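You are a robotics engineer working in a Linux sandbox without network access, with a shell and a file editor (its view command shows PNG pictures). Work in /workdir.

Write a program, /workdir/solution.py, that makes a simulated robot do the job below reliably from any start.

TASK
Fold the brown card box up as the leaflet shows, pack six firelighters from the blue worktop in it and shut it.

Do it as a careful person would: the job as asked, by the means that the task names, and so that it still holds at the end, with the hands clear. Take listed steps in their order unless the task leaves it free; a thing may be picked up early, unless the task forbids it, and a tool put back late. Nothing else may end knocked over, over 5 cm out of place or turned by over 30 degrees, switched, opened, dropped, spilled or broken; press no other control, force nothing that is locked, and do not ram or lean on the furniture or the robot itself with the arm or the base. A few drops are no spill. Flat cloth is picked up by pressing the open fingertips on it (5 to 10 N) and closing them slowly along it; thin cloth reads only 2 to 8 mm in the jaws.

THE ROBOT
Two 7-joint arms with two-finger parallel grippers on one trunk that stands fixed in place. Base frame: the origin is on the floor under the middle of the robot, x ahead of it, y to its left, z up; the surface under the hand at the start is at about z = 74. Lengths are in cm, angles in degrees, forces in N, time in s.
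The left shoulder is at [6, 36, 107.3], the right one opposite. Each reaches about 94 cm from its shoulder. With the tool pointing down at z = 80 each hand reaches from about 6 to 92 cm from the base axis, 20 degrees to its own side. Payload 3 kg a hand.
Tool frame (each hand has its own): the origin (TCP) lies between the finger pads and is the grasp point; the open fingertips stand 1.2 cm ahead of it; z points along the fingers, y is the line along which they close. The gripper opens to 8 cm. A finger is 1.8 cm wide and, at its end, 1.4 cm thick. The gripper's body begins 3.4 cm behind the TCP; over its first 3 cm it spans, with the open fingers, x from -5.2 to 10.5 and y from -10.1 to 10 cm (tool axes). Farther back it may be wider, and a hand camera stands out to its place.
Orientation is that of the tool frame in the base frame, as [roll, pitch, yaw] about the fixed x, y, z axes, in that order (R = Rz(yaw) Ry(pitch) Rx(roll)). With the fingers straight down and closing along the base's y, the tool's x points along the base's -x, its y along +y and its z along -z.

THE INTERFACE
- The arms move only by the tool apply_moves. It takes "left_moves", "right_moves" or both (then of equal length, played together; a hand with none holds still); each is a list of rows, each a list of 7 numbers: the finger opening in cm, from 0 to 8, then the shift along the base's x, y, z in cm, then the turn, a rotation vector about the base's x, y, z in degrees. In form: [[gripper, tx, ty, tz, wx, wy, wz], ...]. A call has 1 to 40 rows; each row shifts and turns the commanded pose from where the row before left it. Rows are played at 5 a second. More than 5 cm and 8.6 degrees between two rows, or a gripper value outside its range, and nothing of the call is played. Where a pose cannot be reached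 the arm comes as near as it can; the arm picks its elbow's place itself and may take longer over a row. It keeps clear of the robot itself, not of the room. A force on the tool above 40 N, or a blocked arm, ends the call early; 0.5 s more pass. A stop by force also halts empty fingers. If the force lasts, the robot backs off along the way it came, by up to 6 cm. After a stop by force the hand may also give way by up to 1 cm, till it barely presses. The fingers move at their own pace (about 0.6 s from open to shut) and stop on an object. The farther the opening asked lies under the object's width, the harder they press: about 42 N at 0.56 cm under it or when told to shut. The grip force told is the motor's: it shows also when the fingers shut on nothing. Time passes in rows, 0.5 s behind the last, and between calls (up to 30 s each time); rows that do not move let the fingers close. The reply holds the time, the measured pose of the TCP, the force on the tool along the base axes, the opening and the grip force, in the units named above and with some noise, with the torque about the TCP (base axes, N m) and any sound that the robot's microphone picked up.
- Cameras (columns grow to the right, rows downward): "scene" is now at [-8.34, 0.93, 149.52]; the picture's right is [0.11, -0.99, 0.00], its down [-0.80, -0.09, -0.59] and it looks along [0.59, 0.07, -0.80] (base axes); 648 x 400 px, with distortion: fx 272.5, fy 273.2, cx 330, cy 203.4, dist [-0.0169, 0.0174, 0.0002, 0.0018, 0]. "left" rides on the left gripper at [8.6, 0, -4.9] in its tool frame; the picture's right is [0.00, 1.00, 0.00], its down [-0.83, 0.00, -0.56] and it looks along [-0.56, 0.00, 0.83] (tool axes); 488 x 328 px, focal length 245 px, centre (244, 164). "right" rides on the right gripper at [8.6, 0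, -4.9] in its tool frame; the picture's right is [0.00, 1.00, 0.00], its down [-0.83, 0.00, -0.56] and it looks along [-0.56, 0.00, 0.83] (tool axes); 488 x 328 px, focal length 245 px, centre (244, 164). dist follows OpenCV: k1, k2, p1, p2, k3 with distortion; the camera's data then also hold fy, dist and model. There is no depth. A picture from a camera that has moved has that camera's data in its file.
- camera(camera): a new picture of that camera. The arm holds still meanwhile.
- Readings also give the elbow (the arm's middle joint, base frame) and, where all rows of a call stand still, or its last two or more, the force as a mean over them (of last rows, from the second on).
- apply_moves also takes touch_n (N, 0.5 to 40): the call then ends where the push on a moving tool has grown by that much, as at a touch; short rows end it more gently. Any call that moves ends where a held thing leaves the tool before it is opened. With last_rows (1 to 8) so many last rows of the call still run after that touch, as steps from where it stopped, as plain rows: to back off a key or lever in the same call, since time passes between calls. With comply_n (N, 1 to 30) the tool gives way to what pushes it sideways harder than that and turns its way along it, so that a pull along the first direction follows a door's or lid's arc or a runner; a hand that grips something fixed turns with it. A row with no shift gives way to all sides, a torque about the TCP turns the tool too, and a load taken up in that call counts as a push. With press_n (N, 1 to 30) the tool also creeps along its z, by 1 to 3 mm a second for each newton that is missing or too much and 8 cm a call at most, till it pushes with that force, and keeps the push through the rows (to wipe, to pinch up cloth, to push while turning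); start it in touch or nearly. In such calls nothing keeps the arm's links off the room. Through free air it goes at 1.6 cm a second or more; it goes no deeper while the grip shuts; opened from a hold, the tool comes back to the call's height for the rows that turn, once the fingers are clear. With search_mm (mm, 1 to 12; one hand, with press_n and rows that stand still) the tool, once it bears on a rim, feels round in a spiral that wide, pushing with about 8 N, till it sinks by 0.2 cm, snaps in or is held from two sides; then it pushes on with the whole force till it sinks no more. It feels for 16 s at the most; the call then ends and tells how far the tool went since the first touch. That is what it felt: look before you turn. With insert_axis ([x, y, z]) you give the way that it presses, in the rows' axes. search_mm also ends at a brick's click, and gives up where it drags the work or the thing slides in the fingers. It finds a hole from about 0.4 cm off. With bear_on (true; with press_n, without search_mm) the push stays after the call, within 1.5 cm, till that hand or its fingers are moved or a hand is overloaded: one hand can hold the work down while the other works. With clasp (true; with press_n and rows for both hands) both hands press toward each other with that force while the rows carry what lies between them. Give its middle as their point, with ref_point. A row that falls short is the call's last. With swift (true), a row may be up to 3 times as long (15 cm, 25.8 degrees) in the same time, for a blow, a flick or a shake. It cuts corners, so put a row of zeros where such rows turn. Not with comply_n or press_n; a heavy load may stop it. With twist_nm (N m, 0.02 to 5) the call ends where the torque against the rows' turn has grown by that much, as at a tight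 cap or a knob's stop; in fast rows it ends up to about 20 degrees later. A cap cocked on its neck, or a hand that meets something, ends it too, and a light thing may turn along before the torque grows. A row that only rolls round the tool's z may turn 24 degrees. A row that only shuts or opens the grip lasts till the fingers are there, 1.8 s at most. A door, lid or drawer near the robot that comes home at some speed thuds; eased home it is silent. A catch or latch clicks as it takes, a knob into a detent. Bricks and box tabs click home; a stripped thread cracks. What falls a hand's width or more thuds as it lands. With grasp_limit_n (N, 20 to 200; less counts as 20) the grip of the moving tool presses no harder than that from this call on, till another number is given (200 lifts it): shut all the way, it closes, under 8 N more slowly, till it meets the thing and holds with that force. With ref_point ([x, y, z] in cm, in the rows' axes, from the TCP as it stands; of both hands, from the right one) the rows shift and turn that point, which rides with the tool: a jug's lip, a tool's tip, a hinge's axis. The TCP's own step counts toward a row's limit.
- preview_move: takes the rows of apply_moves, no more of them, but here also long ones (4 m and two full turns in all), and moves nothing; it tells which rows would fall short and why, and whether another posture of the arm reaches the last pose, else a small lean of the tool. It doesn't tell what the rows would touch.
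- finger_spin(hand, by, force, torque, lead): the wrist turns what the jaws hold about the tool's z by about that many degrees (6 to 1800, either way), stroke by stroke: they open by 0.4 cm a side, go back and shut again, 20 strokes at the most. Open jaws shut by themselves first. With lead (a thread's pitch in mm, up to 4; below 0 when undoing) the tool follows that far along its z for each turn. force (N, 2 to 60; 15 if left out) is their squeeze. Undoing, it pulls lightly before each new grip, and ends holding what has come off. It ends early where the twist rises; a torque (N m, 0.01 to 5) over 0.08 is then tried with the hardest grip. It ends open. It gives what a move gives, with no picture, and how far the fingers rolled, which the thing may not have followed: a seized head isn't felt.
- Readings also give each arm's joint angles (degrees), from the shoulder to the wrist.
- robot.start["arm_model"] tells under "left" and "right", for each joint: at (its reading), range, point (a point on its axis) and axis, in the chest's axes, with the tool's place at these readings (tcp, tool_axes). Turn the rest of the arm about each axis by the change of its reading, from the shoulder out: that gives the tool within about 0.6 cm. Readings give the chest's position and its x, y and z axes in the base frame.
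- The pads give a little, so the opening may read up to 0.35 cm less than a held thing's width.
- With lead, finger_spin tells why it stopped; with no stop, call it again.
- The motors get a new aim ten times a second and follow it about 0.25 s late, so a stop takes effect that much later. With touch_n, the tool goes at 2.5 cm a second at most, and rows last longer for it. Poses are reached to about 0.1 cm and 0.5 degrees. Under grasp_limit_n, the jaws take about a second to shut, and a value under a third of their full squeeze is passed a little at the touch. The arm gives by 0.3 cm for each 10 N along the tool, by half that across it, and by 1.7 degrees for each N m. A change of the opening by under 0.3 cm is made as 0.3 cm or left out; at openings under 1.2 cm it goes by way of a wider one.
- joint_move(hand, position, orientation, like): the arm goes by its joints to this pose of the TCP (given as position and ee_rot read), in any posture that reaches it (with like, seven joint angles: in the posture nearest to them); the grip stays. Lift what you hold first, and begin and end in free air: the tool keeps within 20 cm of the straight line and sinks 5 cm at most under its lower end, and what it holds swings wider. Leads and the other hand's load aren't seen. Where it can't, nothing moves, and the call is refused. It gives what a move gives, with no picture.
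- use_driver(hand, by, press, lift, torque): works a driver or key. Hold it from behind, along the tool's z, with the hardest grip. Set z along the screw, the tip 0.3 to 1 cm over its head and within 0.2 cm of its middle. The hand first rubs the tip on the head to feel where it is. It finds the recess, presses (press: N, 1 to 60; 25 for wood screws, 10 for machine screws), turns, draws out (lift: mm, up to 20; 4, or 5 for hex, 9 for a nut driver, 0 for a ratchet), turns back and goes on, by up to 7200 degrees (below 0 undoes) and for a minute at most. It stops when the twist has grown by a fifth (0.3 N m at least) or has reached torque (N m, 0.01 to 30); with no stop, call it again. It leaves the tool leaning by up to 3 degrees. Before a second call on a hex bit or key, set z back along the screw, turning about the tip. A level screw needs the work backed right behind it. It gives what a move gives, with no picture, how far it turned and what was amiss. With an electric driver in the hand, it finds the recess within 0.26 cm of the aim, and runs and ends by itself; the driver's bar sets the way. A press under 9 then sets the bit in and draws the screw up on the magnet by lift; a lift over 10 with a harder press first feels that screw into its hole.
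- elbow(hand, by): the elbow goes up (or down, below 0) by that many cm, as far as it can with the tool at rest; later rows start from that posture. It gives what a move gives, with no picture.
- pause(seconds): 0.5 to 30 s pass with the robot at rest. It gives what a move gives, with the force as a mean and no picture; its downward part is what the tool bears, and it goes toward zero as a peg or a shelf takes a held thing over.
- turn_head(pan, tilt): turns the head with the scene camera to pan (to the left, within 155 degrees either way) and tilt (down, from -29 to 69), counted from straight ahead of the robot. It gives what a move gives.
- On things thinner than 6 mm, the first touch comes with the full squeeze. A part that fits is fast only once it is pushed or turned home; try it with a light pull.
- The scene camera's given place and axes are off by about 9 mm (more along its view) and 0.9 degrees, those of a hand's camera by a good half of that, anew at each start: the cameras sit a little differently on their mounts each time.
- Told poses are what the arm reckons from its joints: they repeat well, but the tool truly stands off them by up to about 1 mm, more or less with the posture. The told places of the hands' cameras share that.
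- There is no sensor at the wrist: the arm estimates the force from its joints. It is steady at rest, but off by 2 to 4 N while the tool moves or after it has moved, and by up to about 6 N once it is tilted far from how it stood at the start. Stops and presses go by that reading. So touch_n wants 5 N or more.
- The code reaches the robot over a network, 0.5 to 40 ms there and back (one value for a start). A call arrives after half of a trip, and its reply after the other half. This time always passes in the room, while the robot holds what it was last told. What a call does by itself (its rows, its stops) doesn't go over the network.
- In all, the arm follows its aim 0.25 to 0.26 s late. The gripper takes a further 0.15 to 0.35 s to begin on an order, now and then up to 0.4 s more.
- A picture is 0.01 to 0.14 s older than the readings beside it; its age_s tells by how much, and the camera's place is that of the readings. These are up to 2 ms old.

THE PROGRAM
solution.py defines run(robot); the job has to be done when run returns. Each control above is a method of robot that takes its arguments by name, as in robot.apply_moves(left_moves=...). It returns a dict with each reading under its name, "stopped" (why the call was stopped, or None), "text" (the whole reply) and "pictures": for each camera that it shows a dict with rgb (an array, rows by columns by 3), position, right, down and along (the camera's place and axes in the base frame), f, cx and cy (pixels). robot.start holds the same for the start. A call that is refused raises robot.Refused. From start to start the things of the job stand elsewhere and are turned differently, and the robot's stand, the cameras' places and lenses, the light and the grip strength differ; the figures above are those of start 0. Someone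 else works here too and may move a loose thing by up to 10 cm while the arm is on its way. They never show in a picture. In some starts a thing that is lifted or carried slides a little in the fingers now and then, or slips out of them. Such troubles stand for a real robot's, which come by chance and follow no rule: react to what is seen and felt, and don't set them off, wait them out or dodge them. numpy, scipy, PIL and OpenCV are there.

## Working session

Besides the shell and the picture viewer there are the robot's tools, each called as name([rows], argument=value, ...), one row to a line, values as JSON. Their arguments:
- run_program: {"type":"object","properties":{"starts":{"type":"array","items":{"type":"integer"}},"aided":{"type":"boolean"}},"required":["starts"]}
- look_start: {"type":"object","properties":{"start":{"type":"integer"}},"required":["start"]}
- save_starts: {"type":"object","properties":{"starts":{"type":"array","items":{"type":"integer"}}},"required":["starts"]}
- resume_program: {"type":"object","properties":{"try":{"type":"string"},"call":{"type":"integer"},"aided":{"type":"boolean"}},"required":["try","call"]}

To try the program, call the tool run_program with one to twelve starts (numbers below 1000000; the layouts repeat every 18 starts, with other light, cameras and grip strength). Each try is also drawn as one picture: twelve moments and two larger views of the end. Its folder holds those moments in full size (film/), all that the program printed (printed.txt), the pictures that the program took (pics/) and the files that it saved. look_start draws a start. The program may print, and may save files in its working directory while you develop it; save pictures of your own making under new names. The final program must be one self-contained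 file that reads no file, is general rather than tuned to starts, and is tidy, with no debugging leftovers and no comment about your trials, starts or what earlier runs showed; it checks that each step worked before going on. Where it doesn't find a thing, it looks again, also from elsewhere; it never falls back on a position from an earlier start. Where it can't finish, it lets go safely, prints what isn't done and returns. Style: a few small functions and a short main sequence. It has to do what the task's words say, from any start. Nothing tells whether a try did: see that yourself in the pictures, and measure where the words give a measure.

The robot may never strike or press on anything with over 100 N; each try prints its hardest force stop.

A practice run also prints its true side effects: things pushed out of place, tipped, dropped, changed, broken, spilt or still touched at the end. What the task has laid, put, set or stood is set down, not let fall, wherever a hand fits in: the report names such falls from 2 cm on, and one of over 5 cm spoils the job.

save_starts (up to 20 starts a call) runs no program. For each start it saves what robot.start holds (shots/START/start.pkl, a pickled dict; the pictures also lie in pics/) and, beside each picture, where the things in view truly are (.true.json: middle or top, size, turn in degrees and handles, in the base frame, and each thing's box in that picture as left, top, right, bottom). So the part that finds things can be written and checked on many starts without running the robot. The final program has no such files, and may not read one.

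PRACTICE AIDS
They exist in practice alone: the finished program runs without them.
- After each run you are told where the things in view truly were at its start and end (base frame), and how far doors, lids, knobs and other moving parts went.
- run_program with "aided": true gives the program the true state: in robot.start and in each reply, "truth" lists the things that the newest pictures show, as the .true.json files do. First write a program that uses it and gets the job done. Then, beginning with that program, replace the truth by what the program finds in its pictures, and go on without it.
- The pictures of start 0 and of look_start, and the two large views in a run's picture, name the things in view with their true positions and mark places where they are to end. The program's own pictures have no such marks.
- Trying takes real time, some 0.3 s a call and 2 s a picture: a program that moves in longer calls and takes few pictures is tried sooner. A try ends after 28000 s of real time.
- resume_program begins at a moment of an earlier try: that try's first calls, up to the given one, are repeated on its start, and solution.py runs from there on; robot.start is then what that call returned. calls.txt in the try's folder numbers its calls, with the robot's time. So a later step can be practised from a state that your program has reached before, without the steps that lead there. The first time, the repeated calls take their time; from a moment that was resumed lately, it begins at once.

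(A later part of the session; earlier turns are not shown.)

```bash
cd /workdir; cat src/p1_motion.py; cat src/p2_vision.py
```

```text
"""Fold a roll-end card box, pack six firelighters in it and shut it.

Lengths are in cm and angles in degrees. The box has its own frame: the origin lies on
the worktop under the middle of its base, u runs toward the lid and v to the left.
"""
import cv2
import numpy as np
from scipy.optimize import least_squares
from scipy.spatial.transform import Rotation

TABLE = 74.0
TIP, FINGER, HALF_FINGER = 1.22, 1.4, 0.88   # tips ahead of the TCP, thickness, half width
HANDS = ("left", "right")
SIGN = {"left": 1, "right": -1}
OTHER = {"left": "right", "right": "left"}


class Failed(Exception):
    """A step did not go as it should."""


# ---------------------------------------------------------------- geometry

def sin(a):
    return np.sin(np.radians(a))


def cos(a):
    return np.cos(np.radians(a))


def unit(a):
    return np.array([cos(a), sin(a)])


def heading(d):
    return np.degrees(np.arctan2(d[1], d[0]))


def wrap(a):
    return (a + 180) % 360 - 180


def rx(a):
    return Rotation.from_euler("x", a, degrees=True)


def ry(a):
    return Rotation.from_euler("y", a, degrees=True)


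def rz(a):
    return Rotation.from_euler("z", a, degrees=True)


def down(azimuth):
    """Fingers straight down, with the hand's camera toward the azimuth."""
    return rz(azimuth - 180) * ry(180)


def put(point, turn, opening, part=(0, 0, 0)):
    """The pose that brings a part of the tool, given in tool axes, to a point."""
    return np.array(point, float) - turn.apply(part), turn, opening


def lean_and_azimuth(turn):
    z = turn.apply([0, 0, 1])
    axis = np.cross([0, 0, -1], z)
    size = np.linalg.norm(axis)
    lean = axis / max(size, 1e-9) * np.arctan2(size, -z[2])
    return lean, heading((Rotation.from_rotvec(-lean) * turn).apply([1, 0, 0]))


def from_shoulder(hand, point):
    return np.array([point[0] - 6, point[1] - 36 * SIGN[hand]])


def twist(hand, point, azimuth):
    """How far the wrist is wound up; it can go from about -5 to 280."""
    return (SIGN[hand] * (azimuth - heading(from_shoulder(hand, point))) + 42) % 360 - 42


class Frame:
    """An upright frame on the worktop."""

    def __init__(self, x, y, yaw):
        self.origin, self.yaw, self.turn = np.array([x, y, TABLE]), yaw, rz(yaw)

    def __call__(self, *point):
        return self.origin + self.turn.apply(point)


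# ---------------------------------------------------------------- arms

class Arms:
    """Moves the hands along ways: lists of (position, orientation, opening)."""

    def __init__(self, robot):
        self.robot, self.reply, self.heard = robot, robot.start, ""
        self.aim = {hand: (*self.pose(hand), 8.0) for hand in HANDS}

    def call(self, control, **arguments):
        self.reply = {**self.reply, **getattr(self.robot, control)(**arguments)}
        self.heard += "".join(line for line in self.reply["text"].splitlines() if "heard" in line)
        return self.reply

    def pose(self, hand):
        return (np.array(self.reply[hand + "_position"], float),
                Rotation.from_euler("xyz", self.reply[hand + "_ee_rot"], degrees=True))

    def force(self, hand):
        return np.array(self.reply[hand + "_wrist_force"])

    def width(self, hand):
        return self.reply[hand + "_grip_width"]

    def take_stock(self, *hands):
        """Go on from where the hands really are."""
        for hand in hands:
            self.aim[hand] = (*self.pose(hand), self.aim[hand][2])

    def rows(self, hand, way, step, turn):
        rows = []
        for goal in way:
            shift = goal[0] - self.aim[hand][0]
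            spin = (goal[1] * self.aim[hand][1].inv()).as_rotvec(degrees=True)
            n = int(max(np.linalg.norm(shift) / step, np.linalg.norm(spin) / turn) - 1e-6) + 1
            rows += [[float(x) for x in (goal[2], *shift / n, *spin / n)]] * n
            self.aim[hand] = goal
        return rows

    def move(self, ways, step=4.5, turn=8, **options):
        """Play the ways from the last aim on; tell why that stopped, if it did."""
        rows = {hand: self.rows(hand, way, step, turn) for hand, way in ways.items()}
        n = max(map(len, rows.values()))
        for hand, played in rows.items():
            played += [[played[-1][0], 0, 0, 0, 0, 0, 0]] * (n - len(played))
        for i in range(0, n, 40):
            moves = {hand + "_moves": played[i:i + 40] for hand, played in rows.items()}
            if self.call("apply_moves", **moves, **options)["stopped"]:
                self.take_stock(*HANDS)
                return self.reply["stopped"]
        return None

    def is_at(self, hand, goal, within):
        position, turn = self.pose(hand)
        return (np.linalg.norm(position - goal[0]) < within
                and np.degrees((turn * goal[1].inv()).magnitude()) < 5)

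    def go(self, ways, step=4.5, turn=8):
        """Move through free air and make sure that the hands arrive."""
        for _ in range(2):
            self.take_stock(*ways)
            self.move(ways, step, turn)
            if all(self.is_at(hand, way[-1], 0.6) for hand, way in ways.items()):
                return
            ways = {hand: way[-1:] for hand, way in ways.items()}
        raise Failed("a hand could not get to its place")

    def travel(self, goals, height=95):
        """Go up, across and down, winding the wrists the way they can go."""
        ways = {}
        for hand, goal in goals.items():
            start, turn = self.pose(hand)
            start[2] = max(start[2], height)
            end = np.array([*goal[0][:2], max(goal[0][2], height)])
            (lean0, azimuth0), (lean1, azimuth1) = lean_and_azimuth(turn), lean_and_azimuth(goal[1])
            twist0, twist1 = twist(hand, start, azimuth0), twist(hand, end, azimuth1)
            ways[hand] = [(start, turn, self.aim[hand][2])]
            for t in np.linspace(0, 1, 2 + int(abs(twist1 - twist0) / 60))[1:]:
                point = start + t * (end - start)
                azimuth = (heading(from_shoulder(hand, point))
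                           + SIGN[hand] * (twist0 + t * (twist1 - twist0)))
                lean = Rotation.from_rotvec(lean0 + t * (lean1 - lean0))
                ways[hand].append((point, lean * down(azimuth), goal[2]))
            ways[hand].append(goal)
        self.go(ways)

    def rest(self, *hands):
        """Take the hands aside and unwind arms whose posture has drifted."""
        homes = {hand: put([52, 40 * SIGN[hand], 101], down(90 * SIGN[hand]), 8) for hand in hands}
        self.travel(homes)
        for hand, (position, turn, _) in homes.items():
            joints = self.reply[hand + "_joint angles"]
            if abs(joints[0] - joints[2]) > 20:
                self.call("joint_move", hand=hand, position=position.tolist(),
                          orientation=turn.as_euler("xyz", degrees=True).tolist(),
                          like=[0, 0, 0, 130, 0, 50, -80])
                self.take_stock(hand)

    def grip(self, hand, opening, rows=2, **options):
        return self.move({hand: [(*self.aim[hand][:2], opening)] * rows}, **options)

    def shift(self, hand, by, step=3):
        position, turn, opening = self.aim[hand]
        return self.move({hand: [(position + by, turn, opening)]}, step)

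    def wait(self, seconds):
        self.call("pause", seconds=seconds)

    def picture(self, camera):
        return self.call("camera", camera=camera)["pictures"][camera]


# ---------------------------------------------------------------- the box

def mirrored(half):
    return half + [(u, -v) for u, v in reversed(half)]


def panels():
    """Name: (parent, a point of the crease, outward direction, outline in the flat blank)."""
    table = {
        "base": (None, (0, 0), 0, mirrored([(-7.16, 9.15), (7.17, 9.15)])),
        "front": ("base", (-7.16, 0), 180, mirrored([(-11.06, 9.15), (-7.16, 9.15)])),
        "top": ("front", (-11.06, 0), 180, mirrored([(-11.71, 8.85), (-11.06, 8.85)])),
        "inner": ("top", (-11.71, 0), 180, mirrored([(-15.3, 8.85), (-11.71, 8.85)])),
        "back": ("base", (7.17, 0), 0, mirrored([(7.17, 9.15), (11.05, 9.15)])),
        "lid": ("back", (11.05, 0), 0, mirrored([(11.05, 8.7), (24.39, 8.7)])),
        "flap": ("lid", (24.39, 0), 0, mirrored([(24.39, 8.15), (27.4, 7.05)])),
    }
    for side, s in SIGN.items():
        for name, parent, (u, v), outward, outline in (
            (" side", "base", (0, 9.15), 90,
             [(-6.83, 9.15), (6.83, 9.15), (6.83, 13.07), (-6.83, 13.07)]),
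            (" front ear", side + " side", (-6.83, 11), 180,
             [(-6.83, 9.4), (-6.83, 12.9), (-9.7, 12.9), (-11.68, 11.9), (-11.68, 9.4)]),
            (" back ear", side + " side", (6.83, 11), 0,
             [(6.83, 9.4), (6.83, 12.9), (9.7, 12.9), (11.68, 11.9), (11.68, 9.4)]),
            (" wing", "lid", (18, 8.7), 90,
             [(11.8, 8.7), (12.5, 10.2), (13.7, 11.2), (15.3, 11.7), (22.5, 11.7), (23.7, 8.7)]),
            (" tab", "inner", (0, 0), 0, [(-15.6, 3.2), (-15.6, 6.7), (-15.3, 6.7), (-15.3, 3.2)]),
        ):
            table[side + name] = (parent, (u, s * v), s * outward, [(a, s * b) for a, b in outline])
    return table


PANELS = panels()
SLABS = {name: np.array([(u, v, z) for z in (0, 0.3) for u, v in panel[3]])
         for name, panel in PANELS.items()}


def corners(state):
    """Every panel's corners in the base frame, for a state of x, y, yaw and fold angles."""
    placed = {None: (rz(state["yaw"]).as_matrix(), np.array([state["x"], state["y"], TABLE]))}
    for name, (parent, hinge, outward, _) in PANELS.items():
        axis = np.array([sin(outward), -cos(outward), 0])
        fold = cv2.Rodrigues(axis * np.radians(state.get(name, 0)))[0]
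        pivot = np.array([*hinge, 0.15])
        turn, origin = placed[parent]
        placed[name] = turn @ fold, origin + turn @ (pivot - fold @ pivot)
    return [SLABS[name] @ placed[name][0].T + placed[name][1] for name in PANELS]


# ---------------------------------------------------------------- pictures

class View:
    """One picture. The mount is how far its camera sits off the place that is told."""

    def __init__(self, camera, picture, mount):
        self.camera, self.picture, self.mount = camera, picture, mount
        rgb = cv2.GaussianBlur(picture["rgb"].astype("f4"), (0, 0), 0.7)
        hue = (rgb[..., 0] - rgb[..., 2]) / (rgb.sum(2) + 20)
        worktop = np.median(rgb[hue < np.percentile(hue, 12)], axis=0)
        rgb *= worktop.mean() / worktop
        self.warmth = rgb[..., 0] - rgb[..., 2]
        self.hue = self.warmth / (rgb.sum(2) + 20)   # worktop 0, grey 0.08, card 0.23
        self.brown, self.blue = self.hue > 0.16, self.hue < 0.035

    def project(self, points, mount=None):
        told, mount = self.picture, self.mount if mount is None else mount
        axes = np.array([told["right"], told["down"], told["along"]], float)
        local = (points - np.array(told["position"])) @ axes.T - mount[:3]
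        local = local @ cv2.Rodrigues(np.radians(mount[3:]))[0]
        flat = local[..., :2] / np.maximum(local[..., 2:], 1)
        k1, k2, p1, p2, _ = told.get("dist", [0] * 5)
        r2 = np.minimum((flat ** 2).sum(-1, keepdims=True), 4)
        flat = flat * (1 + k1 * r2 + k2 * r2 ** 2 + 2 * flat @ [[p2], [p1]]) + r2 * [p2, p1]
        return flat * [told["f"], told.get("fy", told["f"])] + [told["cx"], told["cy"]]

    def read(self, image, pixels):
        pixels = pixels.astype("f4")
        return cv2.remap(image, pixels[..., 0], pixels[..., 1], cv2.INTER_LINEAR)

    def draw(self, solids):
        mask = np.zeros(self.hue.shape, "u1")
        for solid in solids:
            hull = cv2.convexHull((self.project(solid) * 16).astype("i4"))
            cv2.fillConvexPoly(mask, hull, 1, shift=4)
        return mask

    def outline(self, solids):
        """Points on the outer rim of the solids: pairs of corners, shares and normals."""
        pairs, shares, first = [], [], 0
        pixels = self.project(np.concatenate(solids))
        for solid in solids:
            hull = first + cv2.convexHull(pixels[first:first + len(solid)].astype("f4"),
                                          returnPoints=False)[:, 0]
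            for a, b in zip(hull, np.roll(hull, -1)):
                n = int(min(np.linalg.norm(pixels[b] - pixels[a]), 600) / 4)
                pairs += [(a, b)] * n
                shares += [(i + 0.5) / n for i in range(n)]
            first += len(solid)
        pairs, shares = np.array(pairs, int).reshape(-1, 2), np.array(shares)[:, None]
        along = pixels[pairs[:, 1]] - pixels[pairs[:, 0]]
        normals = along[:, ::-1] * [1, -1] / np.linalg.norm(along, axis=1, keepdims=True)
        points = pixels[pairs[:, 0]] + shares * along
        beyond = points[:, None] + normals[:, None] * [[2], [4]]
        free = self.read(1 - self.draw(solids).astype("f4"), beyond).min(1) > 0.9
        return pairs[free], shares[free], normals[free], points[free]

    def rim(self, points, normals, reach):
        """How far along each normal brown gives way to something else, and whether it does."""
        steps = np.arange(-reach - 2, reach + 2.1, 0.5)
        lines = points[:, None] + normals[:, None] * steps[:, None]
        warmth, hue = self.read(self.warmth, lines), self.read(self.hue, lines)
        inside = self.read(np.ones_like(self.hue), lines).min(1) > 0.99
        drop = (hue[:, :-8] - hue[:, 8:]) * (hue[:, :-8] > 0.15) * (hue[:, 8:] < 0.13)
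        rows, best = np.arange(len(points)), (drop * (1 - 0.02 * abs(steps[4:-4]))).argmax(1)
        found = inside & (drop[rows, best] > 0.09)
        around = warmth[rows[:, None], best[:, None] + np.arange(9)]
        high, low = around[:, :1], around[:, -1:]
        share = np.clip((around - low) / np.maximum(high - low, 1), 0, 1).sum(1)
        return steps[best] + 0.5 * (share - 0.5), found


def refine(views, state, spread, mounts=(), reaches=(10, 6, 3, 2)):
    """Fit the state, and the mounts of the named cameras, to the rims in the views.

    The spread tells which parts of the state are free, and how far off each may be.
    """
    names = list(spread)
    cameras = {view.camera: view.mount for view in views if view.camera in mounts}
    guess = np.concatenate([[state[name] for name in names], *cameras.values()])
    scale = np.concatenate([list(spread.values()), np.ones(6 * len(cameras))])

    def unpack(values):
        return ({**state, **dict(zip(names, values))},
                dict(zip(cameras, values[len(names):].reshape(-1, 6))))

    def misses(values):
        trial, moved = unpack(values)
        points, found = np.concatenate(corners(trial)), []
        for view, (pairs, shares, normals, seen) in zip(views, rims):
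            spots = points[pairs[:, 0]] * (1 - shares) + points[pairs[:, 1]] * shares
            found.append(((view.project(spots, moved.get(view.camera)) - seen) * normals).sum(1))
        return np.concatenate([*found, (values - guess) / scale])

    values = guess
    for reach in reaches:
        rims, solids = [], corners(unpack(values)[0])
        for view in views:
            pairs, shares, normals, points = view.outline(solids)
            offsets, found = view.rim(points, normals, reach)
            seen = points + normals * offsets[:, None]
            rims.append((pairs[found], shares[found], normals[found], seen[found]))
        values = least_squares(misses, values, loss="cauchy", f_scale=reach / 3,
                               x_scale=scale, diff_step=None, max_nfev=12).x
        for camera, mount in unpack(values)[1].items():
            cameras[camera][:] = mount
    return unpack(values)[0]
```

```bash
cd /workdir; cat dev/a_base.py dev/b_truth.py dev/c_ops.py; cat dev/mk.sh dev/last.sh dev/show.py
```

```text
import numpy as np, cv2
from scipy.spatial.transform import Rotation as Rot
np.set_printoptions(precision=2,suppress=True,linewidth=200)
LOG=open('log.txt','w')
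def log(*a): print(*a,file=LOG,flush=True)
def rx(a): return Rot.from_euler('x',a,degrees=True)
def ry(a): return Rot.from_euler('y',a,degrees=True)
def rz(a): return Rot.from_euler('z',a,degrees=True)
def sin(a): return np.sin(np.radians(a))
def cos(a): return np.cos(np.radians(a))
def wrap(a,n=360): return (a+n/2)%n-n/2
DOWN=ry(180)
HANDS=('left','right'); SIGN={'left':1,'right':-1}; OTHER={'left':'right','right':'left'}
TIP=1.22; FINGER=1.4; CARD=0.3; TABLE=74.0
class Bot:
    def __init__(s,robot):
        s.robot=robot; s.g={}; s.cmd={}; s.n=0; s.A={}; s.mute=[]; s.clear=88; s.take(robot.start)
        for h in HANDS:
            s.cmd[h]=s.pose(h); s.g[h]=float(np.clip(round(s.r[h+'_grip_width'],1),0,8))
    def take(s,r):
        extra=[l for l in r.get('text','').split('\n') if l and not l.startswith(('time_s','left_','right_','chest','head pan','left joints allow','right joints allow','stops so far'))]
        if extra and s.n and extra!=['taken']: log('  TEXT',s.n+1,' | '.join(extra)[:330])
        s.r=r; s.truth=r.get('truth',[]); s.A.update({t['name'][15:]:t['now'] for t in s.truth if 'now' in t})
        s.live={t['name'][15:]:t['now'] for t in s.truth if 'now' in t}
    def pose(s,h):
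        return np.array(s.r[h+'_position'],float), Rot.from_euler('xyz',s.r[h+'_ee_rot'],degrees=True)
    def force(s,h): return np.array(s.r[h+'_wrist_force'])
    def width(s,h): return s.r[h+'_grip_width']
    def squeeze(s,h): return s.r[h+'_finger_force']
    def rows(s,h,way,step,turn):
        p,R=s.cmd[h]; g=s.g[h]; out=[]
        for q,Q,*gg in way:
            q=np.array(q,float); d=q-p; w=(Q*R.inv()).as_rotvec(degrees=True)
            n=int(max(np.linalg.norm(d)/step,np.linalg.norm(w)/turn)-1e-6)+1
            g=gg[0] if gg else g
            out+=[[g,*(d/n),*(w/n)]]*n
            p,R=q,Q
        return out,(p,R),g
    def move(s,step=4.5,turn=8,opt={},**ways):
        rows={}
        for h,w in ways.items(): rows[h],s.cmd[h],s.g[h]=s.rows(h,w,step,turn)
        n=max(map(len,rows.values()))
        for h in rows: rows[h]+=[[s.g[h],0,0,0,0,0,0]]*(n-len(rows[h]))
        for i in range(0,n,40):
            s.take(s.robot.apply_moves(**{h+'_moves':[[float(x) for x in r] for r in rows[h][i:i+40]] for h in rows},**opt)); s.n+=1
            if s.r['stopped']:
                for h in rows: s.cmd[h]=s.pose(h)
                pass
                return s.r['stopped']
        for h in rows:
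            e=s.pose(h)[0]-s.cmd[h][0]; a=(s.pose(h)[1]*s.cmd[h][1].inv()).magnitude()*57.3
            if np.linalg.norm(e)>1.6 or a>3: log('OFF',s.n,h,e,round(a,1))
    def go(s,step=4.5,turn=8,opt={},**ways):
        for h in ways: s.cmd[h]=s.pose(h)
        return s.move(step=step,turn=turn,opt=opt,**ways)
    def grip(s,h,g,n=2,**opt):
        return s.move(opt=opt,**{h:[(*s.cmd[h],float(np.clip(g,0,8)))]*n})
    def shift(s,h,d,step=1,**opt):
        return s.move(step=step,opt=opt,**{h:[(s.cmd[h][0]+d,s.cmd[h][1])]})
    def jump(s,h,p,R,like):
        s.take(s.robot.joint_move(hand=h,position=[float(x) for x in p],orientation=R.as_euler('xyz',degrees=True).tolist(),like=like)); s.n+=1
        s.cmd[h]=s.pose(h)
    def cam(s,c):
        r=s.robot.camera(camera=c); s.n+=1; s.take({**s.r,**r}); return r['pictures'][c]
class Frame:
    def __init__(s,o,R): s.o=np.array(o,float); s.R=R
    def __call__(s,*p): return s.o+s.R.apply(p)
    def sub(s,p,R=Rot.identity()): return Frame(s(*p),s.R*R)
    def local(s,p): return s.R.inv().apply(np.array(p)-s.o)
def put(point,R,off=(0,0,0),g=None):
    p=np.array(point,float)-R.apply(off)
    return (p,R) if g is None else (p,R,float(np.clip(g,0,8)))
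def box(b):
    t=[t for t in b.truth if t['name']=='brown card box'][0]
    c=np.array([*t['centre'][:2],TABLE]); a=t['yaw']+90
    REF={'left side':(0,9.15),'right side':(0,-9.15),'front wall':(-7.16,0),'back wall':(7.17,0),'lid':(11.05,0)}
    d=[wrap(np.degrees(np.arctan2(*(np.array(t['pivot'])-c)[1::-1])-np.arctan2(*REF[t['name'][15:]][::-1]))-a) for t in b.truth if t['name'][15:] in REF]
    a+=float(np.clip(np.mean(d),-.5,.5)) if d else 0
    F=Frame(c,rz(a)); F.yaw=a; return F
def lighters(b): return [np.array(t['centre']) for t in b.truth if t['name']=='firelighter']
def st(b,h,k=None):
    F=b.force(h) if k is None else k.R.inv().apply(b.force(h))
    t=[t for t in b.truth if t['name']=='brown card box']
    return '#%d g%.2f f%.0f F%s %s %s'%(b.n,b.width(h),b.squeeze(h),F.round(0),[*t[0]['centre'],t[0]['yaw']+90] if t else '',' '.join('%s:%d'%(k.replace('left ','L').replace('right ','R').replace('front ear','fe').replace('back ear','be').replace('lid wing','w').replace(' wall',''),round(v)) for k,v in sorted(b.live.items()) if abs(v)>1.5 and not any(q in k for q in b.mute)))
def table_edge(b):
    P=b.robot.start['pictures'].get('scene') or b.cam('scene')
    im=P['rgb'].astype('f4'); xs=np.arange(19,60,0.1); out=[]; ys=np.arange(-24,25,4)
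    for y in ys:
        pts=np.c_[xs,np.full_like(xs,y),np.full_like(xs,74)]-P['position']
        R=np.array([P['right'],P['down'],P['along']])
        uv=cv2.projectPoints(pts@R.T,np.zeros(3),np.zeros(3),np.array([[P['f'],0,P['cx']],[0,P['fy'],P['cy']],[0,0,1]]),np.array(P['dist'],float))[0][:,0].astype('f4')
        c=cv2.remap(im,uv[:,:1],uv[:,1:],1)[:,0]
        blue=(c[:,2]-c[:,0])/(c.sum(1)+30)
        out.append(xs[np.argmax((blue>0.8*np.percentile(blue,97))&(c.sum(1)>200))])
    log('edge',np.array(out)); return float(np.median(out))
CREASE={'left side':((0,9.15),90,3.92),'right side':((0,-9.15),-90,3.92),'left lid wing':((20,8.7),90,2.9),'right lid wing':((20,-8.7),-90,2.9),
        'lid flap':((24.39,0),0,3.0),'inner wall':((-11.71,0),180,3.6)}
MID=6
def hand(d): return rz(d-180)*DOWN
def home(h): return hand(90*SIGN[h])
def rest(b,*hs):
    hover(b,**{h:(np.array([54,30*SIGN[h],100]),home(h),b.g[h]) for h in hs})
    for h in hs:
        q=b.r[h+'_joint angles']
        if abs(q[0]-q[2])>25: b.jump(h,[54,30*SIGN[h],100],home(h),[5,0,5,130,0,50,-80]); log(' jump',q,b.r[h+'_joint angles'])
def carry(b,h,src,dst,R,R2,z2=0):
    b.go(**{h:[([*src,83],R,7.5)]}); b.go(step=2,**{h:[([*src,75.6],R,7.5)]})
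    b.grip(h,0,grasp_limit_n=20)
    b.go(**{h:[([*src,79+z2*5],R),([*dst,79+z2*5],R2)]}); b.go(step=1,**{h:[([*dst,75.65+z2],R2)]})
    b.grip(h,5.3); b.go(**{h:[([*dst,84],R2)]})
def park(b):
    fl=[f[:2] for f in lighters(b)]
    for h in HANDS:
        sg=SIGN[h]
        for i,f in enumerate(sorted([f for f in fl if f[1]*sg>0],key=lambda f:-abs(f[1]))):
            carry(b,h,f,[b.edge+14+9*i,sg*44],DOWN,DOWN)
        rest(b,h)
def stroke(b,B,way,press=0.4):
    c,a=B(MID,0,0)[:2],B.yaw
    path=[(c,a)]
    for c1,a1 in way:
        a1=a+wrap(a1-a); n=int(abs(a1-a)/8)+1
        path+=[(c+(c1-c)*t,a+(a1-a)*t) for t in np.arange(1,n+1)/n]; c,a=np.array(c1),a1
    lid='left' if sin((B.yaw+a)/2)>0 else 'right'
    def W(c,a,z,h):
        u=19 if h==lid else -2
        return (np.r_[c,TABLE+CARD+TIP+z]+rz(a).apply([u-MID,0,0]),hand(a if h==lid else a+180),0)
    b.go(**{h:[W(*path[0],9,h)] for h in HANDS})
    b.go(step=3,**{h:[W(*path[0],1,h)] for h in HANDS})
    b.go(step=0.35,**{h:[W(*path[0],-press,h)] for h in HANDS}); log(' drag',b.force('left'),b.force('right'))
    for i in range(1,len(path)):
        n=int(np.linalg.norm(path[i][0]-path[i-1][0])/1.0+abs(path[i][1]-path[i-1][1])/4)+1
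        seg=[(path[i-1][0]+(path[i][0]-path[i-1][0])*t,path[i-1][1]+(path[i][1]-path[i-1][1])*t) for t in np.arange(1,n+1)/n]
        pts=seg if i==1 else pts+seg
    b.move(**{h:[W(c,a,-press,h) for c,a in pts] for h in HANDS}); log(' drag',b.force('left'),b.force('right'))
    b.move(step=1.5,**{h:[W(c,a,0.6,h),W(c,a,9,h)] for h in HANDS})
    rest(b,*HANDS); b.cam('scene'); B=box(b); log(' want',c,round(a),'got',B(MID,0,0)[:2],round(B.yaw,1))
def twist(h,p,az):
    "camera azimuth seen from the shoulder, mirrored; good from -5 to 280"
    return (SIGN[h]*(az-np.degrees(np.arctan2(p[1]-36*SIGN[h],p[0]-6)))+42)%360-42
def split(R):
    z=R.apply([0,0,1]); ax=np.cross([0,0,-1],z); n=np.linalg.norm(ax)
    swing=ax/max(n,1e-9)*np.arctan2(n,-z[2]); x=(Rot.from_rotvec(-swing)*R).apply([1,0,0])
    return swing,np.degrees(np.arctan2(x[1],x[0]))
def hover(b,**goals):
    ways={}
    for h,(p,R,g) in goals.items():
        q,Q=b.pose(h); (s0,a0),(s1,a1)=split(Q),split(R); t0,t1=twist(h,q,a0),twist(h,p,a1)
        q=np.r_[q[:2],max(q[2],b.clear)]; top=np.r_[p[:2],max(p[2],b.clear)]; ways[h]=[(q,Q)]
        for t in np.linspace(0,1,2+int(abs(t1-t0)/60))[1:]:
            m=q+(top-q)*t
            ways[h].append((m,Rot.from_rotvec(s0+(s1-s0)*t)*hand(SIGN[h]*(t0+(t1-t0)*t)+np.degrees(np.arctan2(m[1]-36*SIGN[h],m[0]-6))),g))
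        ways[h].append((p,R,g))
    b.go(**ways)
def steer(b,B,way,handle):
    (u,v),across=handle
    c,a=B(MID,0,0)[:2],B.yaw; path=[(c,a)]
    for c1,a1 in way:
        n=int(abs(a1-a)/8)+1
        path+=[(c+(c1-c)*t,a+(a1-a)*t) for t in np.arange(1,n+1)/n]; c,a=np.array(c1),a1
    at=lambda c,a,z:np.r_[c,TABLE+z]+rz(a).apply([u-MID,v,0])
    def cost(h,f):
        m=np.array([twist(h,at(c,a,0),a+across+f) for c,a in path])
        return np.abs(m-125).max()+1e3*(np.abs(np.diff(m)).max()>90)
    h,f=min([(h,f) for h in HANDS for f in (90,-90)],key=lambda k:cost(*k)); log(' steer',h,f,round(cost(h,f)))
    W=lambda c,a,z,g:(at(c,a,z),hand(a+across+f),g)
    hover(b,**{h:W(*path[0],10,5)}); b.go(step=2,**{h:[W(*path[0],3,5)]})
    b.grip(h,0,grasp_limit_n=30); log('  held',st(b,h))
    b.move(step=2.5,turn=6,**{h:[W(c,a,3.15,0) for c,a in path]+[W(c,a,3,0)]}); log('  moved',st(b,h))
    b.grip(h,5); b.go(**{h:[W(c,a,10,5)]})
    rest(b,h); b.cam('scene'); B=box(b); log(' want',c,round(a),'got',B(MID,0,0)[:2],round(B.yaw,1))
def place(b,c,yaw):
    hub=np.array([b.edge+24,0])
    for i in range(4):
        B=box(b); da=wrap(yaw-B.yaw); c0=B(MID,0,0)[:2]
        if abs(da)<3 and abs(c0[0]-c[0])<0.5 and abs(c0[1]-c[1])<3: return
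        if abs(da)>120: way=[(hub,B.yaw),(hub,B.yaw+(wrap(-B.yaw) if abs(yaw)>45 and abs(wrap(B.yaw))<120 else da/2))]
        elif abs(da)>15: way=[(hub,B.yaw),(hub,B.yaw+da),(c,B.yaw+da)]
        else: way=[(c,B.yaw+da)]
        if b.handle: steer(b,B,way,b.handle)
        else: stroke(b,B,way)
def hold(b,h,B,u,v,az,press=0.5):
    H=lambda z:put(B(u,v,CARD+z),hand(az),[0,0,TIP],0)
    hover(b,**{h:H(9)}); b.go(**{h:[H(1)]}); b.go(step=.3,**{h:[H(-press)]})
def ear(b,h,B,end,side,th0,th1,lean=2,r=3.3):
    up=np.array([0,side*sin(lean),cos(lean)]); inward=np.array([0,-side*cos(lean),sin(lean)])
    def P(th,g,s=3.0):
        d=np.array([end*cos(th),0,0])+sin(th)*inward
        return B(*(np.array([end*6.83,side*9.15,0.15])+r*d+s*up)),B.R*Rot.from_matrix(np.c_[d,np.cross(-up,d),-up]),g
    hover(b,**{h:P(th0,4,10)}); b.go(step=2,**{h:[P(th0,4)]})
    b.grip(h,0,grasp_limit_n=25); log('  grip',st(b,h,B))
    b.move(turn=6,**{h:[P(t,0) for t in np.linspace(th0,th1,12)]}); log('  ear',st(b,h,B))
    b.take(b.robot.pause(seconds=6))
    b.move(turn=6,**{h:[P(t,0) for t in np.linspace(th1,th1*0.6,6)]}); b.grip(h,2.5); b.go(**{h:[P(th1*0.6,2.5,10)]}); log('  off',st(b,h,B))
def crease_over(b,h,k,th0,th1,r,touch=None):
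    P=lambda th,dy=0,dz=0:k.pose(r*cos(th)+0.15*sin(th)+dy,0.15+r*sin(th)-0.15*cos(th)+dz,0,[0,-1.4,TIP],0)
    z0=min(r,k.L*sin(th0)-0.6)
    S=lambda dz:k.pose(k.L*cos(th0)+1.2,z0+dz,0,[0,-1.4,TIP],0)
    hover(b,**{h:S(7)}); b.go(step=2,**{h:[S(0)]})
    b.move(step=0.5,**{h:[P(t) for t in np.linspace(max(th0,75),th1-20*bool(touch),8)]}); log('  push',st(b,h,k))
    if touch:
        for t in np.arange(th1-10,th1+20,4):
            b.move(**{h:[P(t)]}); F=np.linalg.norm(b.force(h)); log('   ',t,st(b,h,k),b.force(OTHER[h]))
            if F>touch: break
    b.take(b.robot.pause(seconds=7)); log('  held',st(b,h,k))
    b.move(step=0.7,**{h:[P(t) for t in np.linspace(th1-25,0.6*th1-10,6)]+[P(0.6*th1-10,0.5,6)]}); log('  off',st(b,h,k))
def sides_over(b):
    place(b,np.array([b.edge+22,6]),90); B=box(b)
    hold(b,'left',B,18,0,90,0.6)
    for name in ('left side','right side'):
        k=Crease(box(b),name,'right'); k.o=k.o+B.R.apply([2,0,0])
        crease_over(b,'right',k,66,160,3.2,touch=17)
    rest(b,*HANDS); b.cam('scene')
def ears(b):
    for end,h in ((-1,'right'),(1,'left')):
        for side in (1,-1):
            B=box(b); o=OTHER[h]
            if end>0 or side>0: hold(b,o,B,20 if end<0 else -14,-5*side*(end>0),90*SIGN[o])
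            ear(b,h,B,end,side,0,142)
        rest(b,*HANDS); b.cam('scene'); log(st(b,h))
def present(b,name,over):
    (u,v),out,L=CREASE[name]; yaw=wrap(180-out)
    place(b,np.array([b.edge-over+L,0])-rz(yaw).apply([u-MID,v,0])[:2],yaw)
class Crease(Frame):
    "y outward, z up, origin on the table under the hinge"
    def __init__(s,B,name,h):
        (u,v),out,s.L=CREASE[name]
        Frame.__init__(s,B(u,v,0),B.R*rz(out-90))
        s.flip=rz(180) if (s.R*DOWN).apply([1,0,0])@[-0.3,SIGN[h],0]<0 else rz(0)
    def pose(s,y,z,phi,off,g):
        p,R,g=put(s(0,y,z),s.R*rx(phi)*DOWN,off,g)
        return p,R*s.flip,g
    def grasp(s,th,r,g,dz=0): return s.pose(r*cos(th),0.15+dz+r*sin(th),th-90,[0,0,0],g)
def scoop(b,h,k,lean=19,lap=1.5):
    L=k.L; w=lap/np.tan(np.radians(lean)); D=w/cos(lean)-L; w+=1.0
    P=lambda z:k.pose(-D-0.5+(z-0.2)*np.tan(np.radians(lean)),z,-lean,[0,-w/2,TIP],w)
    hover(b,**{h:k.pose(1,10,-lean,[0,-w/2,TIP],w)}); b.go(step=2,**{h:[P(5),P(2.5)]}); b.go(step=0.5,**{h:[P(0.2)]}); log(' down',st(b,h,k))
    b.grip(h,0,6,grasp_limit_n=20); log(' shut',st(b,h,k))
    s=L-lap+TIP
    p0=b.cmd[h][0]; p1,R,g=k.grasp(90-lean,s,0,0.4); q=p1.copy(); p1[:2]=p0[:2]
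    b.move(step=0.15,**{h:[(p1,R,0)]}); log('  rise',st(b,h,k))
    k.o=k.o+p1-q
    b.grip(h,0,3,grasp_limit_n=200); log(' clamp',st(b,h,k))
    return s
def curl(b,h,k,th1):
    s=scoop(b,h,k)
    b.move(turn=3,**{h:[k.grasp(t,s,0,0.4) for t in np.linspace(71,th1,8)[1:]]}); log('  ',th1,st(b,h,k))
    b.take(b.robot.pause(seconds=6))
    b.move(turn=4,**{h:[k.grasp(t,s,0,dz) for t,dz in zip(np.linspace(th1,76,4)[1:],(.3,.2,.1))]})
    b.grip(h,3); b.go(**{h:[k.grasp(76,10,3)]}); log(' done',st(b,h,k))
def front_up(b,h='right'):
    present(b,'inner wall',2.8); B=box(b); o=OTHER[h]; sg=SIGN[o]
    k=Crease(B,'inner wall',h); k.o=k.o+B.R.apply([0,-7.4*sg,0])
    s=scoop(b,h,k)
    lean=1; R=B.R*rx(-lean*sg)*hand(0)
    S=lambda r,g:(B(2.5,sg*(9.15+r*sin(lean)),0.15+r*cos(lean)),R,g)
    hover(b,**{o:S(10,4.5)}); b.go(step=2,**{o:[S(3,4.5)]}); b.grip(o,0,grasp_limit_n=200); b.shift(o,[0,0,-0.2]); log(' side',st(b,o,B))
    def G(a,th,s,g):
        p,R,g=k.grasp(th,s,g,0.4*(1-a/180)); return p+k.R.apply([0,-4.5*(1-cos(a)),4.5*sin(a)]),R,g
    for a in (21.5,43,55):
        b.move(step=0.4,turn=3,**{h:[G(t,71+t*49/86,s,0) for t in np.linspace(a-21.5,a,4)[1:]]}); log('  ',a,st(b,h,B),b.force(o))
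    b.take(b.robot.pause(seconds=6))
    b.move(step=0.5,turn=3,**{h:[G(t,71+t*49/86,s,0) for t in (45,38,32)]})
    b.grip(h,3); b.go(**{h:[G(32,88,9,3)]}); b.grip(o,4.5); b.go(**{o:[S(10,4.5)]}); log(' done',st(b,h,B))
    rest(b,*HANDS); b.cam('scene')
def raise_flap(b,name,goal,h='right'):
    log(name); present(b,name,2.8)
    k=Crease(box(b),name,h); b.go(**{h:[k.pose(0,14,0,[0,0,0],5)]}); b.cam(h)
    curl(b,h,Crease(box(b),name,h),goal)
    rest(b,h); b.cam('scene')

def chain(a,b_,c,r):
    "point r along the inner wall, on its outer face, in (u,z)"
    d=lambda t:np.array([-cos(t),sin(t)])
    return np.array([-7.16,0.15])+3.9*d(a)+0.65*d(a+b_)+r*d(a+b_+c)+0.15*d(a+b_+c-90)
def roll(b,h='right'):
    B=box(b); o=OTHER[h]; a0=np.array([b.A[n] for n in ('front wall','wall top','inner wall')]); log('roll from',a0)
    hold(b,o,B,20,0,B.yaw+90*SIGN[o],0.6)
    R=hand(B.yaw+90*SIGN[h]); w=2.8; r=3.1
    P=lambda u,z,g=w:(B(u,0,z+TIP),R,g)
    lead=lambda q:P(q[0]-FINGER-w/2,q[1])
    trail=lambda q:P(q[0]-w/2,q[1])
    q=chain(*a0,r)-[1.5,0]
    hover(b,**{h:lead(q+[0,7])}); b.go(step=2,**{h:[lead(q)]})
    b.move(step=0.5,**{h:[lead(chain(*s,r)) for s in np.linspace(a0,[89,12,35],6)]}); log('  up',st(b,h,B))
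    for s in ([91,25,40],[91,35,45],[91,42,48]):
        b.move(step=0.5,**{h:[lead(chain(*s,r))]}); log('  ',s,st(b,h,B))
    for s in ([91,50,58],[91,55,68],[90,60,78],[90,62,88]):
        b.move(step=0.3,**{h:[trail(chain(*s,r-FINGER+0.1))]}); log('  ',s,st(b,h,B))
    b.go(**{o:[(b.pose(o)[0]+[0,0,8],b.pose(o)[1])]}); log('  free',st(b,h,B))
    b.grip(h,0,3,grasp_limit_n=20); log('  shut',st(b,h,B))
    b.grip(h,0,3,grasp_limit_n=200); log('  hard',st(b,h,B))
    b.grip(h,2); log('  open',st(b,h,B)); b.shift(h,[0,0,8],step=3); log('  up',st(b,h,B))
def peek(b,h='right',u=-4):
    B=box(b); hover(b,**{h:(B(u,0,22)+[-2,0,0],ry(25)*DOWN,8)}); b.cam(h); rest(b,h); log({k:round(v) for k,v in b.live.items()})
def until(b,n=6,**kw):
    for i in range(n):
        if not b.move(**kw): return
def bear(b,h,N,n=5):
    b.move(opt=dict(press_n=6),**{h:[(*b.cmd[h],b.g[h])]*6}); b.cmd[h]=b.pose(h)
    for i in range(3):
        if not b.move(opt=dict(press_n=N,bear_on=True),**{h:[(*b.cmd[h],b.g[h])]*n}): return
def joints(a,b_,c):
    d=lambda t:np.array([-cos(t),sin(t)])
    pb=np.array([-7.16,0.15])+3.9*d(a); return pb,pb+0.65*d(a+b_),d(a+b_+c)

def lidpt(w,l,s,d=0):
    "point s along the lid and d toward its inner side, in (u,z)"
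    e=lambda t:np.array([cos(t),sin(t)])
    return np.array([7.17,0.15])+3.88*e(w)+s*e(w+l)+d*e(w+l+90)
def pusher(B,w,l,s,lean,off=0,az=180):
    R=B.R*ry(lean)*hand(az); q=lidpt(w,l,s,-0.15-off); up=0.88 if az==180 else -0.88
    if w+l<90-lean: q=lidpt(w,l,13.34,-0.15-off); return put(B(q[0],0,q[1]),R,[up,0,TIP-13.34+s],0)
    return put(B(q[0],0,q[1]),R,[up if w+l<180-lean else -up,0,TIP],0)
def back_up(b,h='right'):
    B=box(b); o=OTHER[h]; v=8.7*SIGN[o]
    H=lambda z:put(B(-4.6,0,CARD+z),hand(B.yaw+180),[0,0,TIP],0)
    hover(b,**{o:H(9)}); b.go(step=3,**{o:[H(0.4)]}); bear(b,o,15,5); log(' hold',st(b,o,B))
    def G(w,d,g):
        q=lidpt(w,0,10,d); return B(q[0],v,q[1]),B.R*ry(-w*0.55)*hand(0),g
    hover(b,**{h:G(0,9,4)}); b.go(step=2,**{h:[G(0,2.2,4)]}); b.grip(h,0,grasp_limit_n=20); log(' clamp',st(b,h,B))
    b.move(step=1,turn=4,**{h:[G(w,2.2,0) for w in range(5,41,5)]}); log(' lifted',st(b,h,B))
    b.take(b.robot.pause(seconds=4))
    b.move(step=1,turn=4,**{h:[G(w,2.2,0) for w in (35,30,25,22)]}); log(' back',st(b,h,B)); b.grip(h,3); b.go(**{h:[G(22,8,3)]}); log(' off',st(b,h,B))
    p,R,g=pusher(B,12,0,11.8,50)
    hover(b,**{h:(p+B.R.apply([6,0,10]),R,0)}); b.go(step=2,**{h:[(p+B.R.apply([4,0,0]),R,0),(p,R,0)]})
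    for ws in ((18,24,30,36,42),(50,56,62,68),(74,80,86,92)):
        b.move(step=1,**{h:[pusher(B,w,0,11.8,50) for w in ws]}); log('  push',ws[-1],st(b,h,B))
    b.take(b.robot.pause(seconds=7))
    b.move(step=1.5,**{h:[pusher(B,w,0,11.8,50) for w in (80,70,60,50,42)]}); log(' off',st(b,h,B))
    b.shift(h,B.R.apply([6,0,3]),step=3)
    rest(b,*HANDS); b.cam('scene')
def pack(b):
    B=box(b); fl=lighters(b)
    for h,u in (('left',2.8),('right',-2.3)):
        for v,f in zip((5.1,-5.1,0),[f for f in fl if f[1]*SIGN[h]>0]):
            az=min((B.yaw+k for k in ((135,225) if u>0 else (45,135,225,315))),key=lambda a:abs(twist(h,B(u,v,0),a)-130))
            R=hand(az); hover(b,**{h:(np.r_[f[:2],86],R,7.5)}); b.go(step=2,**{h:[([*f[:2],76.3],R,7.5)]})
            b.grip(h,0,grasp_limit_n=20)
            b.go(**{h:[([*f[:2],96],R),(B(u,v,22),R),(B(u,v,7),R)]}); b.go(step=1,**{h:[(B(u,v,2.65),R)]}); log(' set',st(b,h,B))
            b.grip(h,5.1); b.go(step=2,**{h:[(B(u,v,7),R)]}); b.go(**{h:[(B(u,v,24),R),([*f[:2],98],R)]})
        rest(b,h)
    b.cam('scene')
#!/bin/sh
cd /workdir/dev; cat a_base.py b_truth.py c_ops.py "$@" > ../solution.py; python3 -m py_compile ../solution.py
ls -dt /workdir/runs/*/ | head -${1:-1} | tail -1
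import sys,cv2,numpy as np
# show.py out-scale files... : hand pictures turned upright, tiled
k=float(sys.argv[1]); ims=[cv2.imread(f) for f in sys.argv[2:]]
ims=[cv2.resize(i,(int(488*k),int(328*k)),interpolation=cv2.INTER_CUBIC) for i in ims]
n=1 if len(ims)==1 else 2 if len(ims)<=4 else 3
while len(ims)%n: ims.append(ims[0]*0)
cv2.imwrite('/workdir/pics/v.png',np.vstack([np.hstack(ims[i:i+n]) for i in range(0,len(ims),n)]))
```

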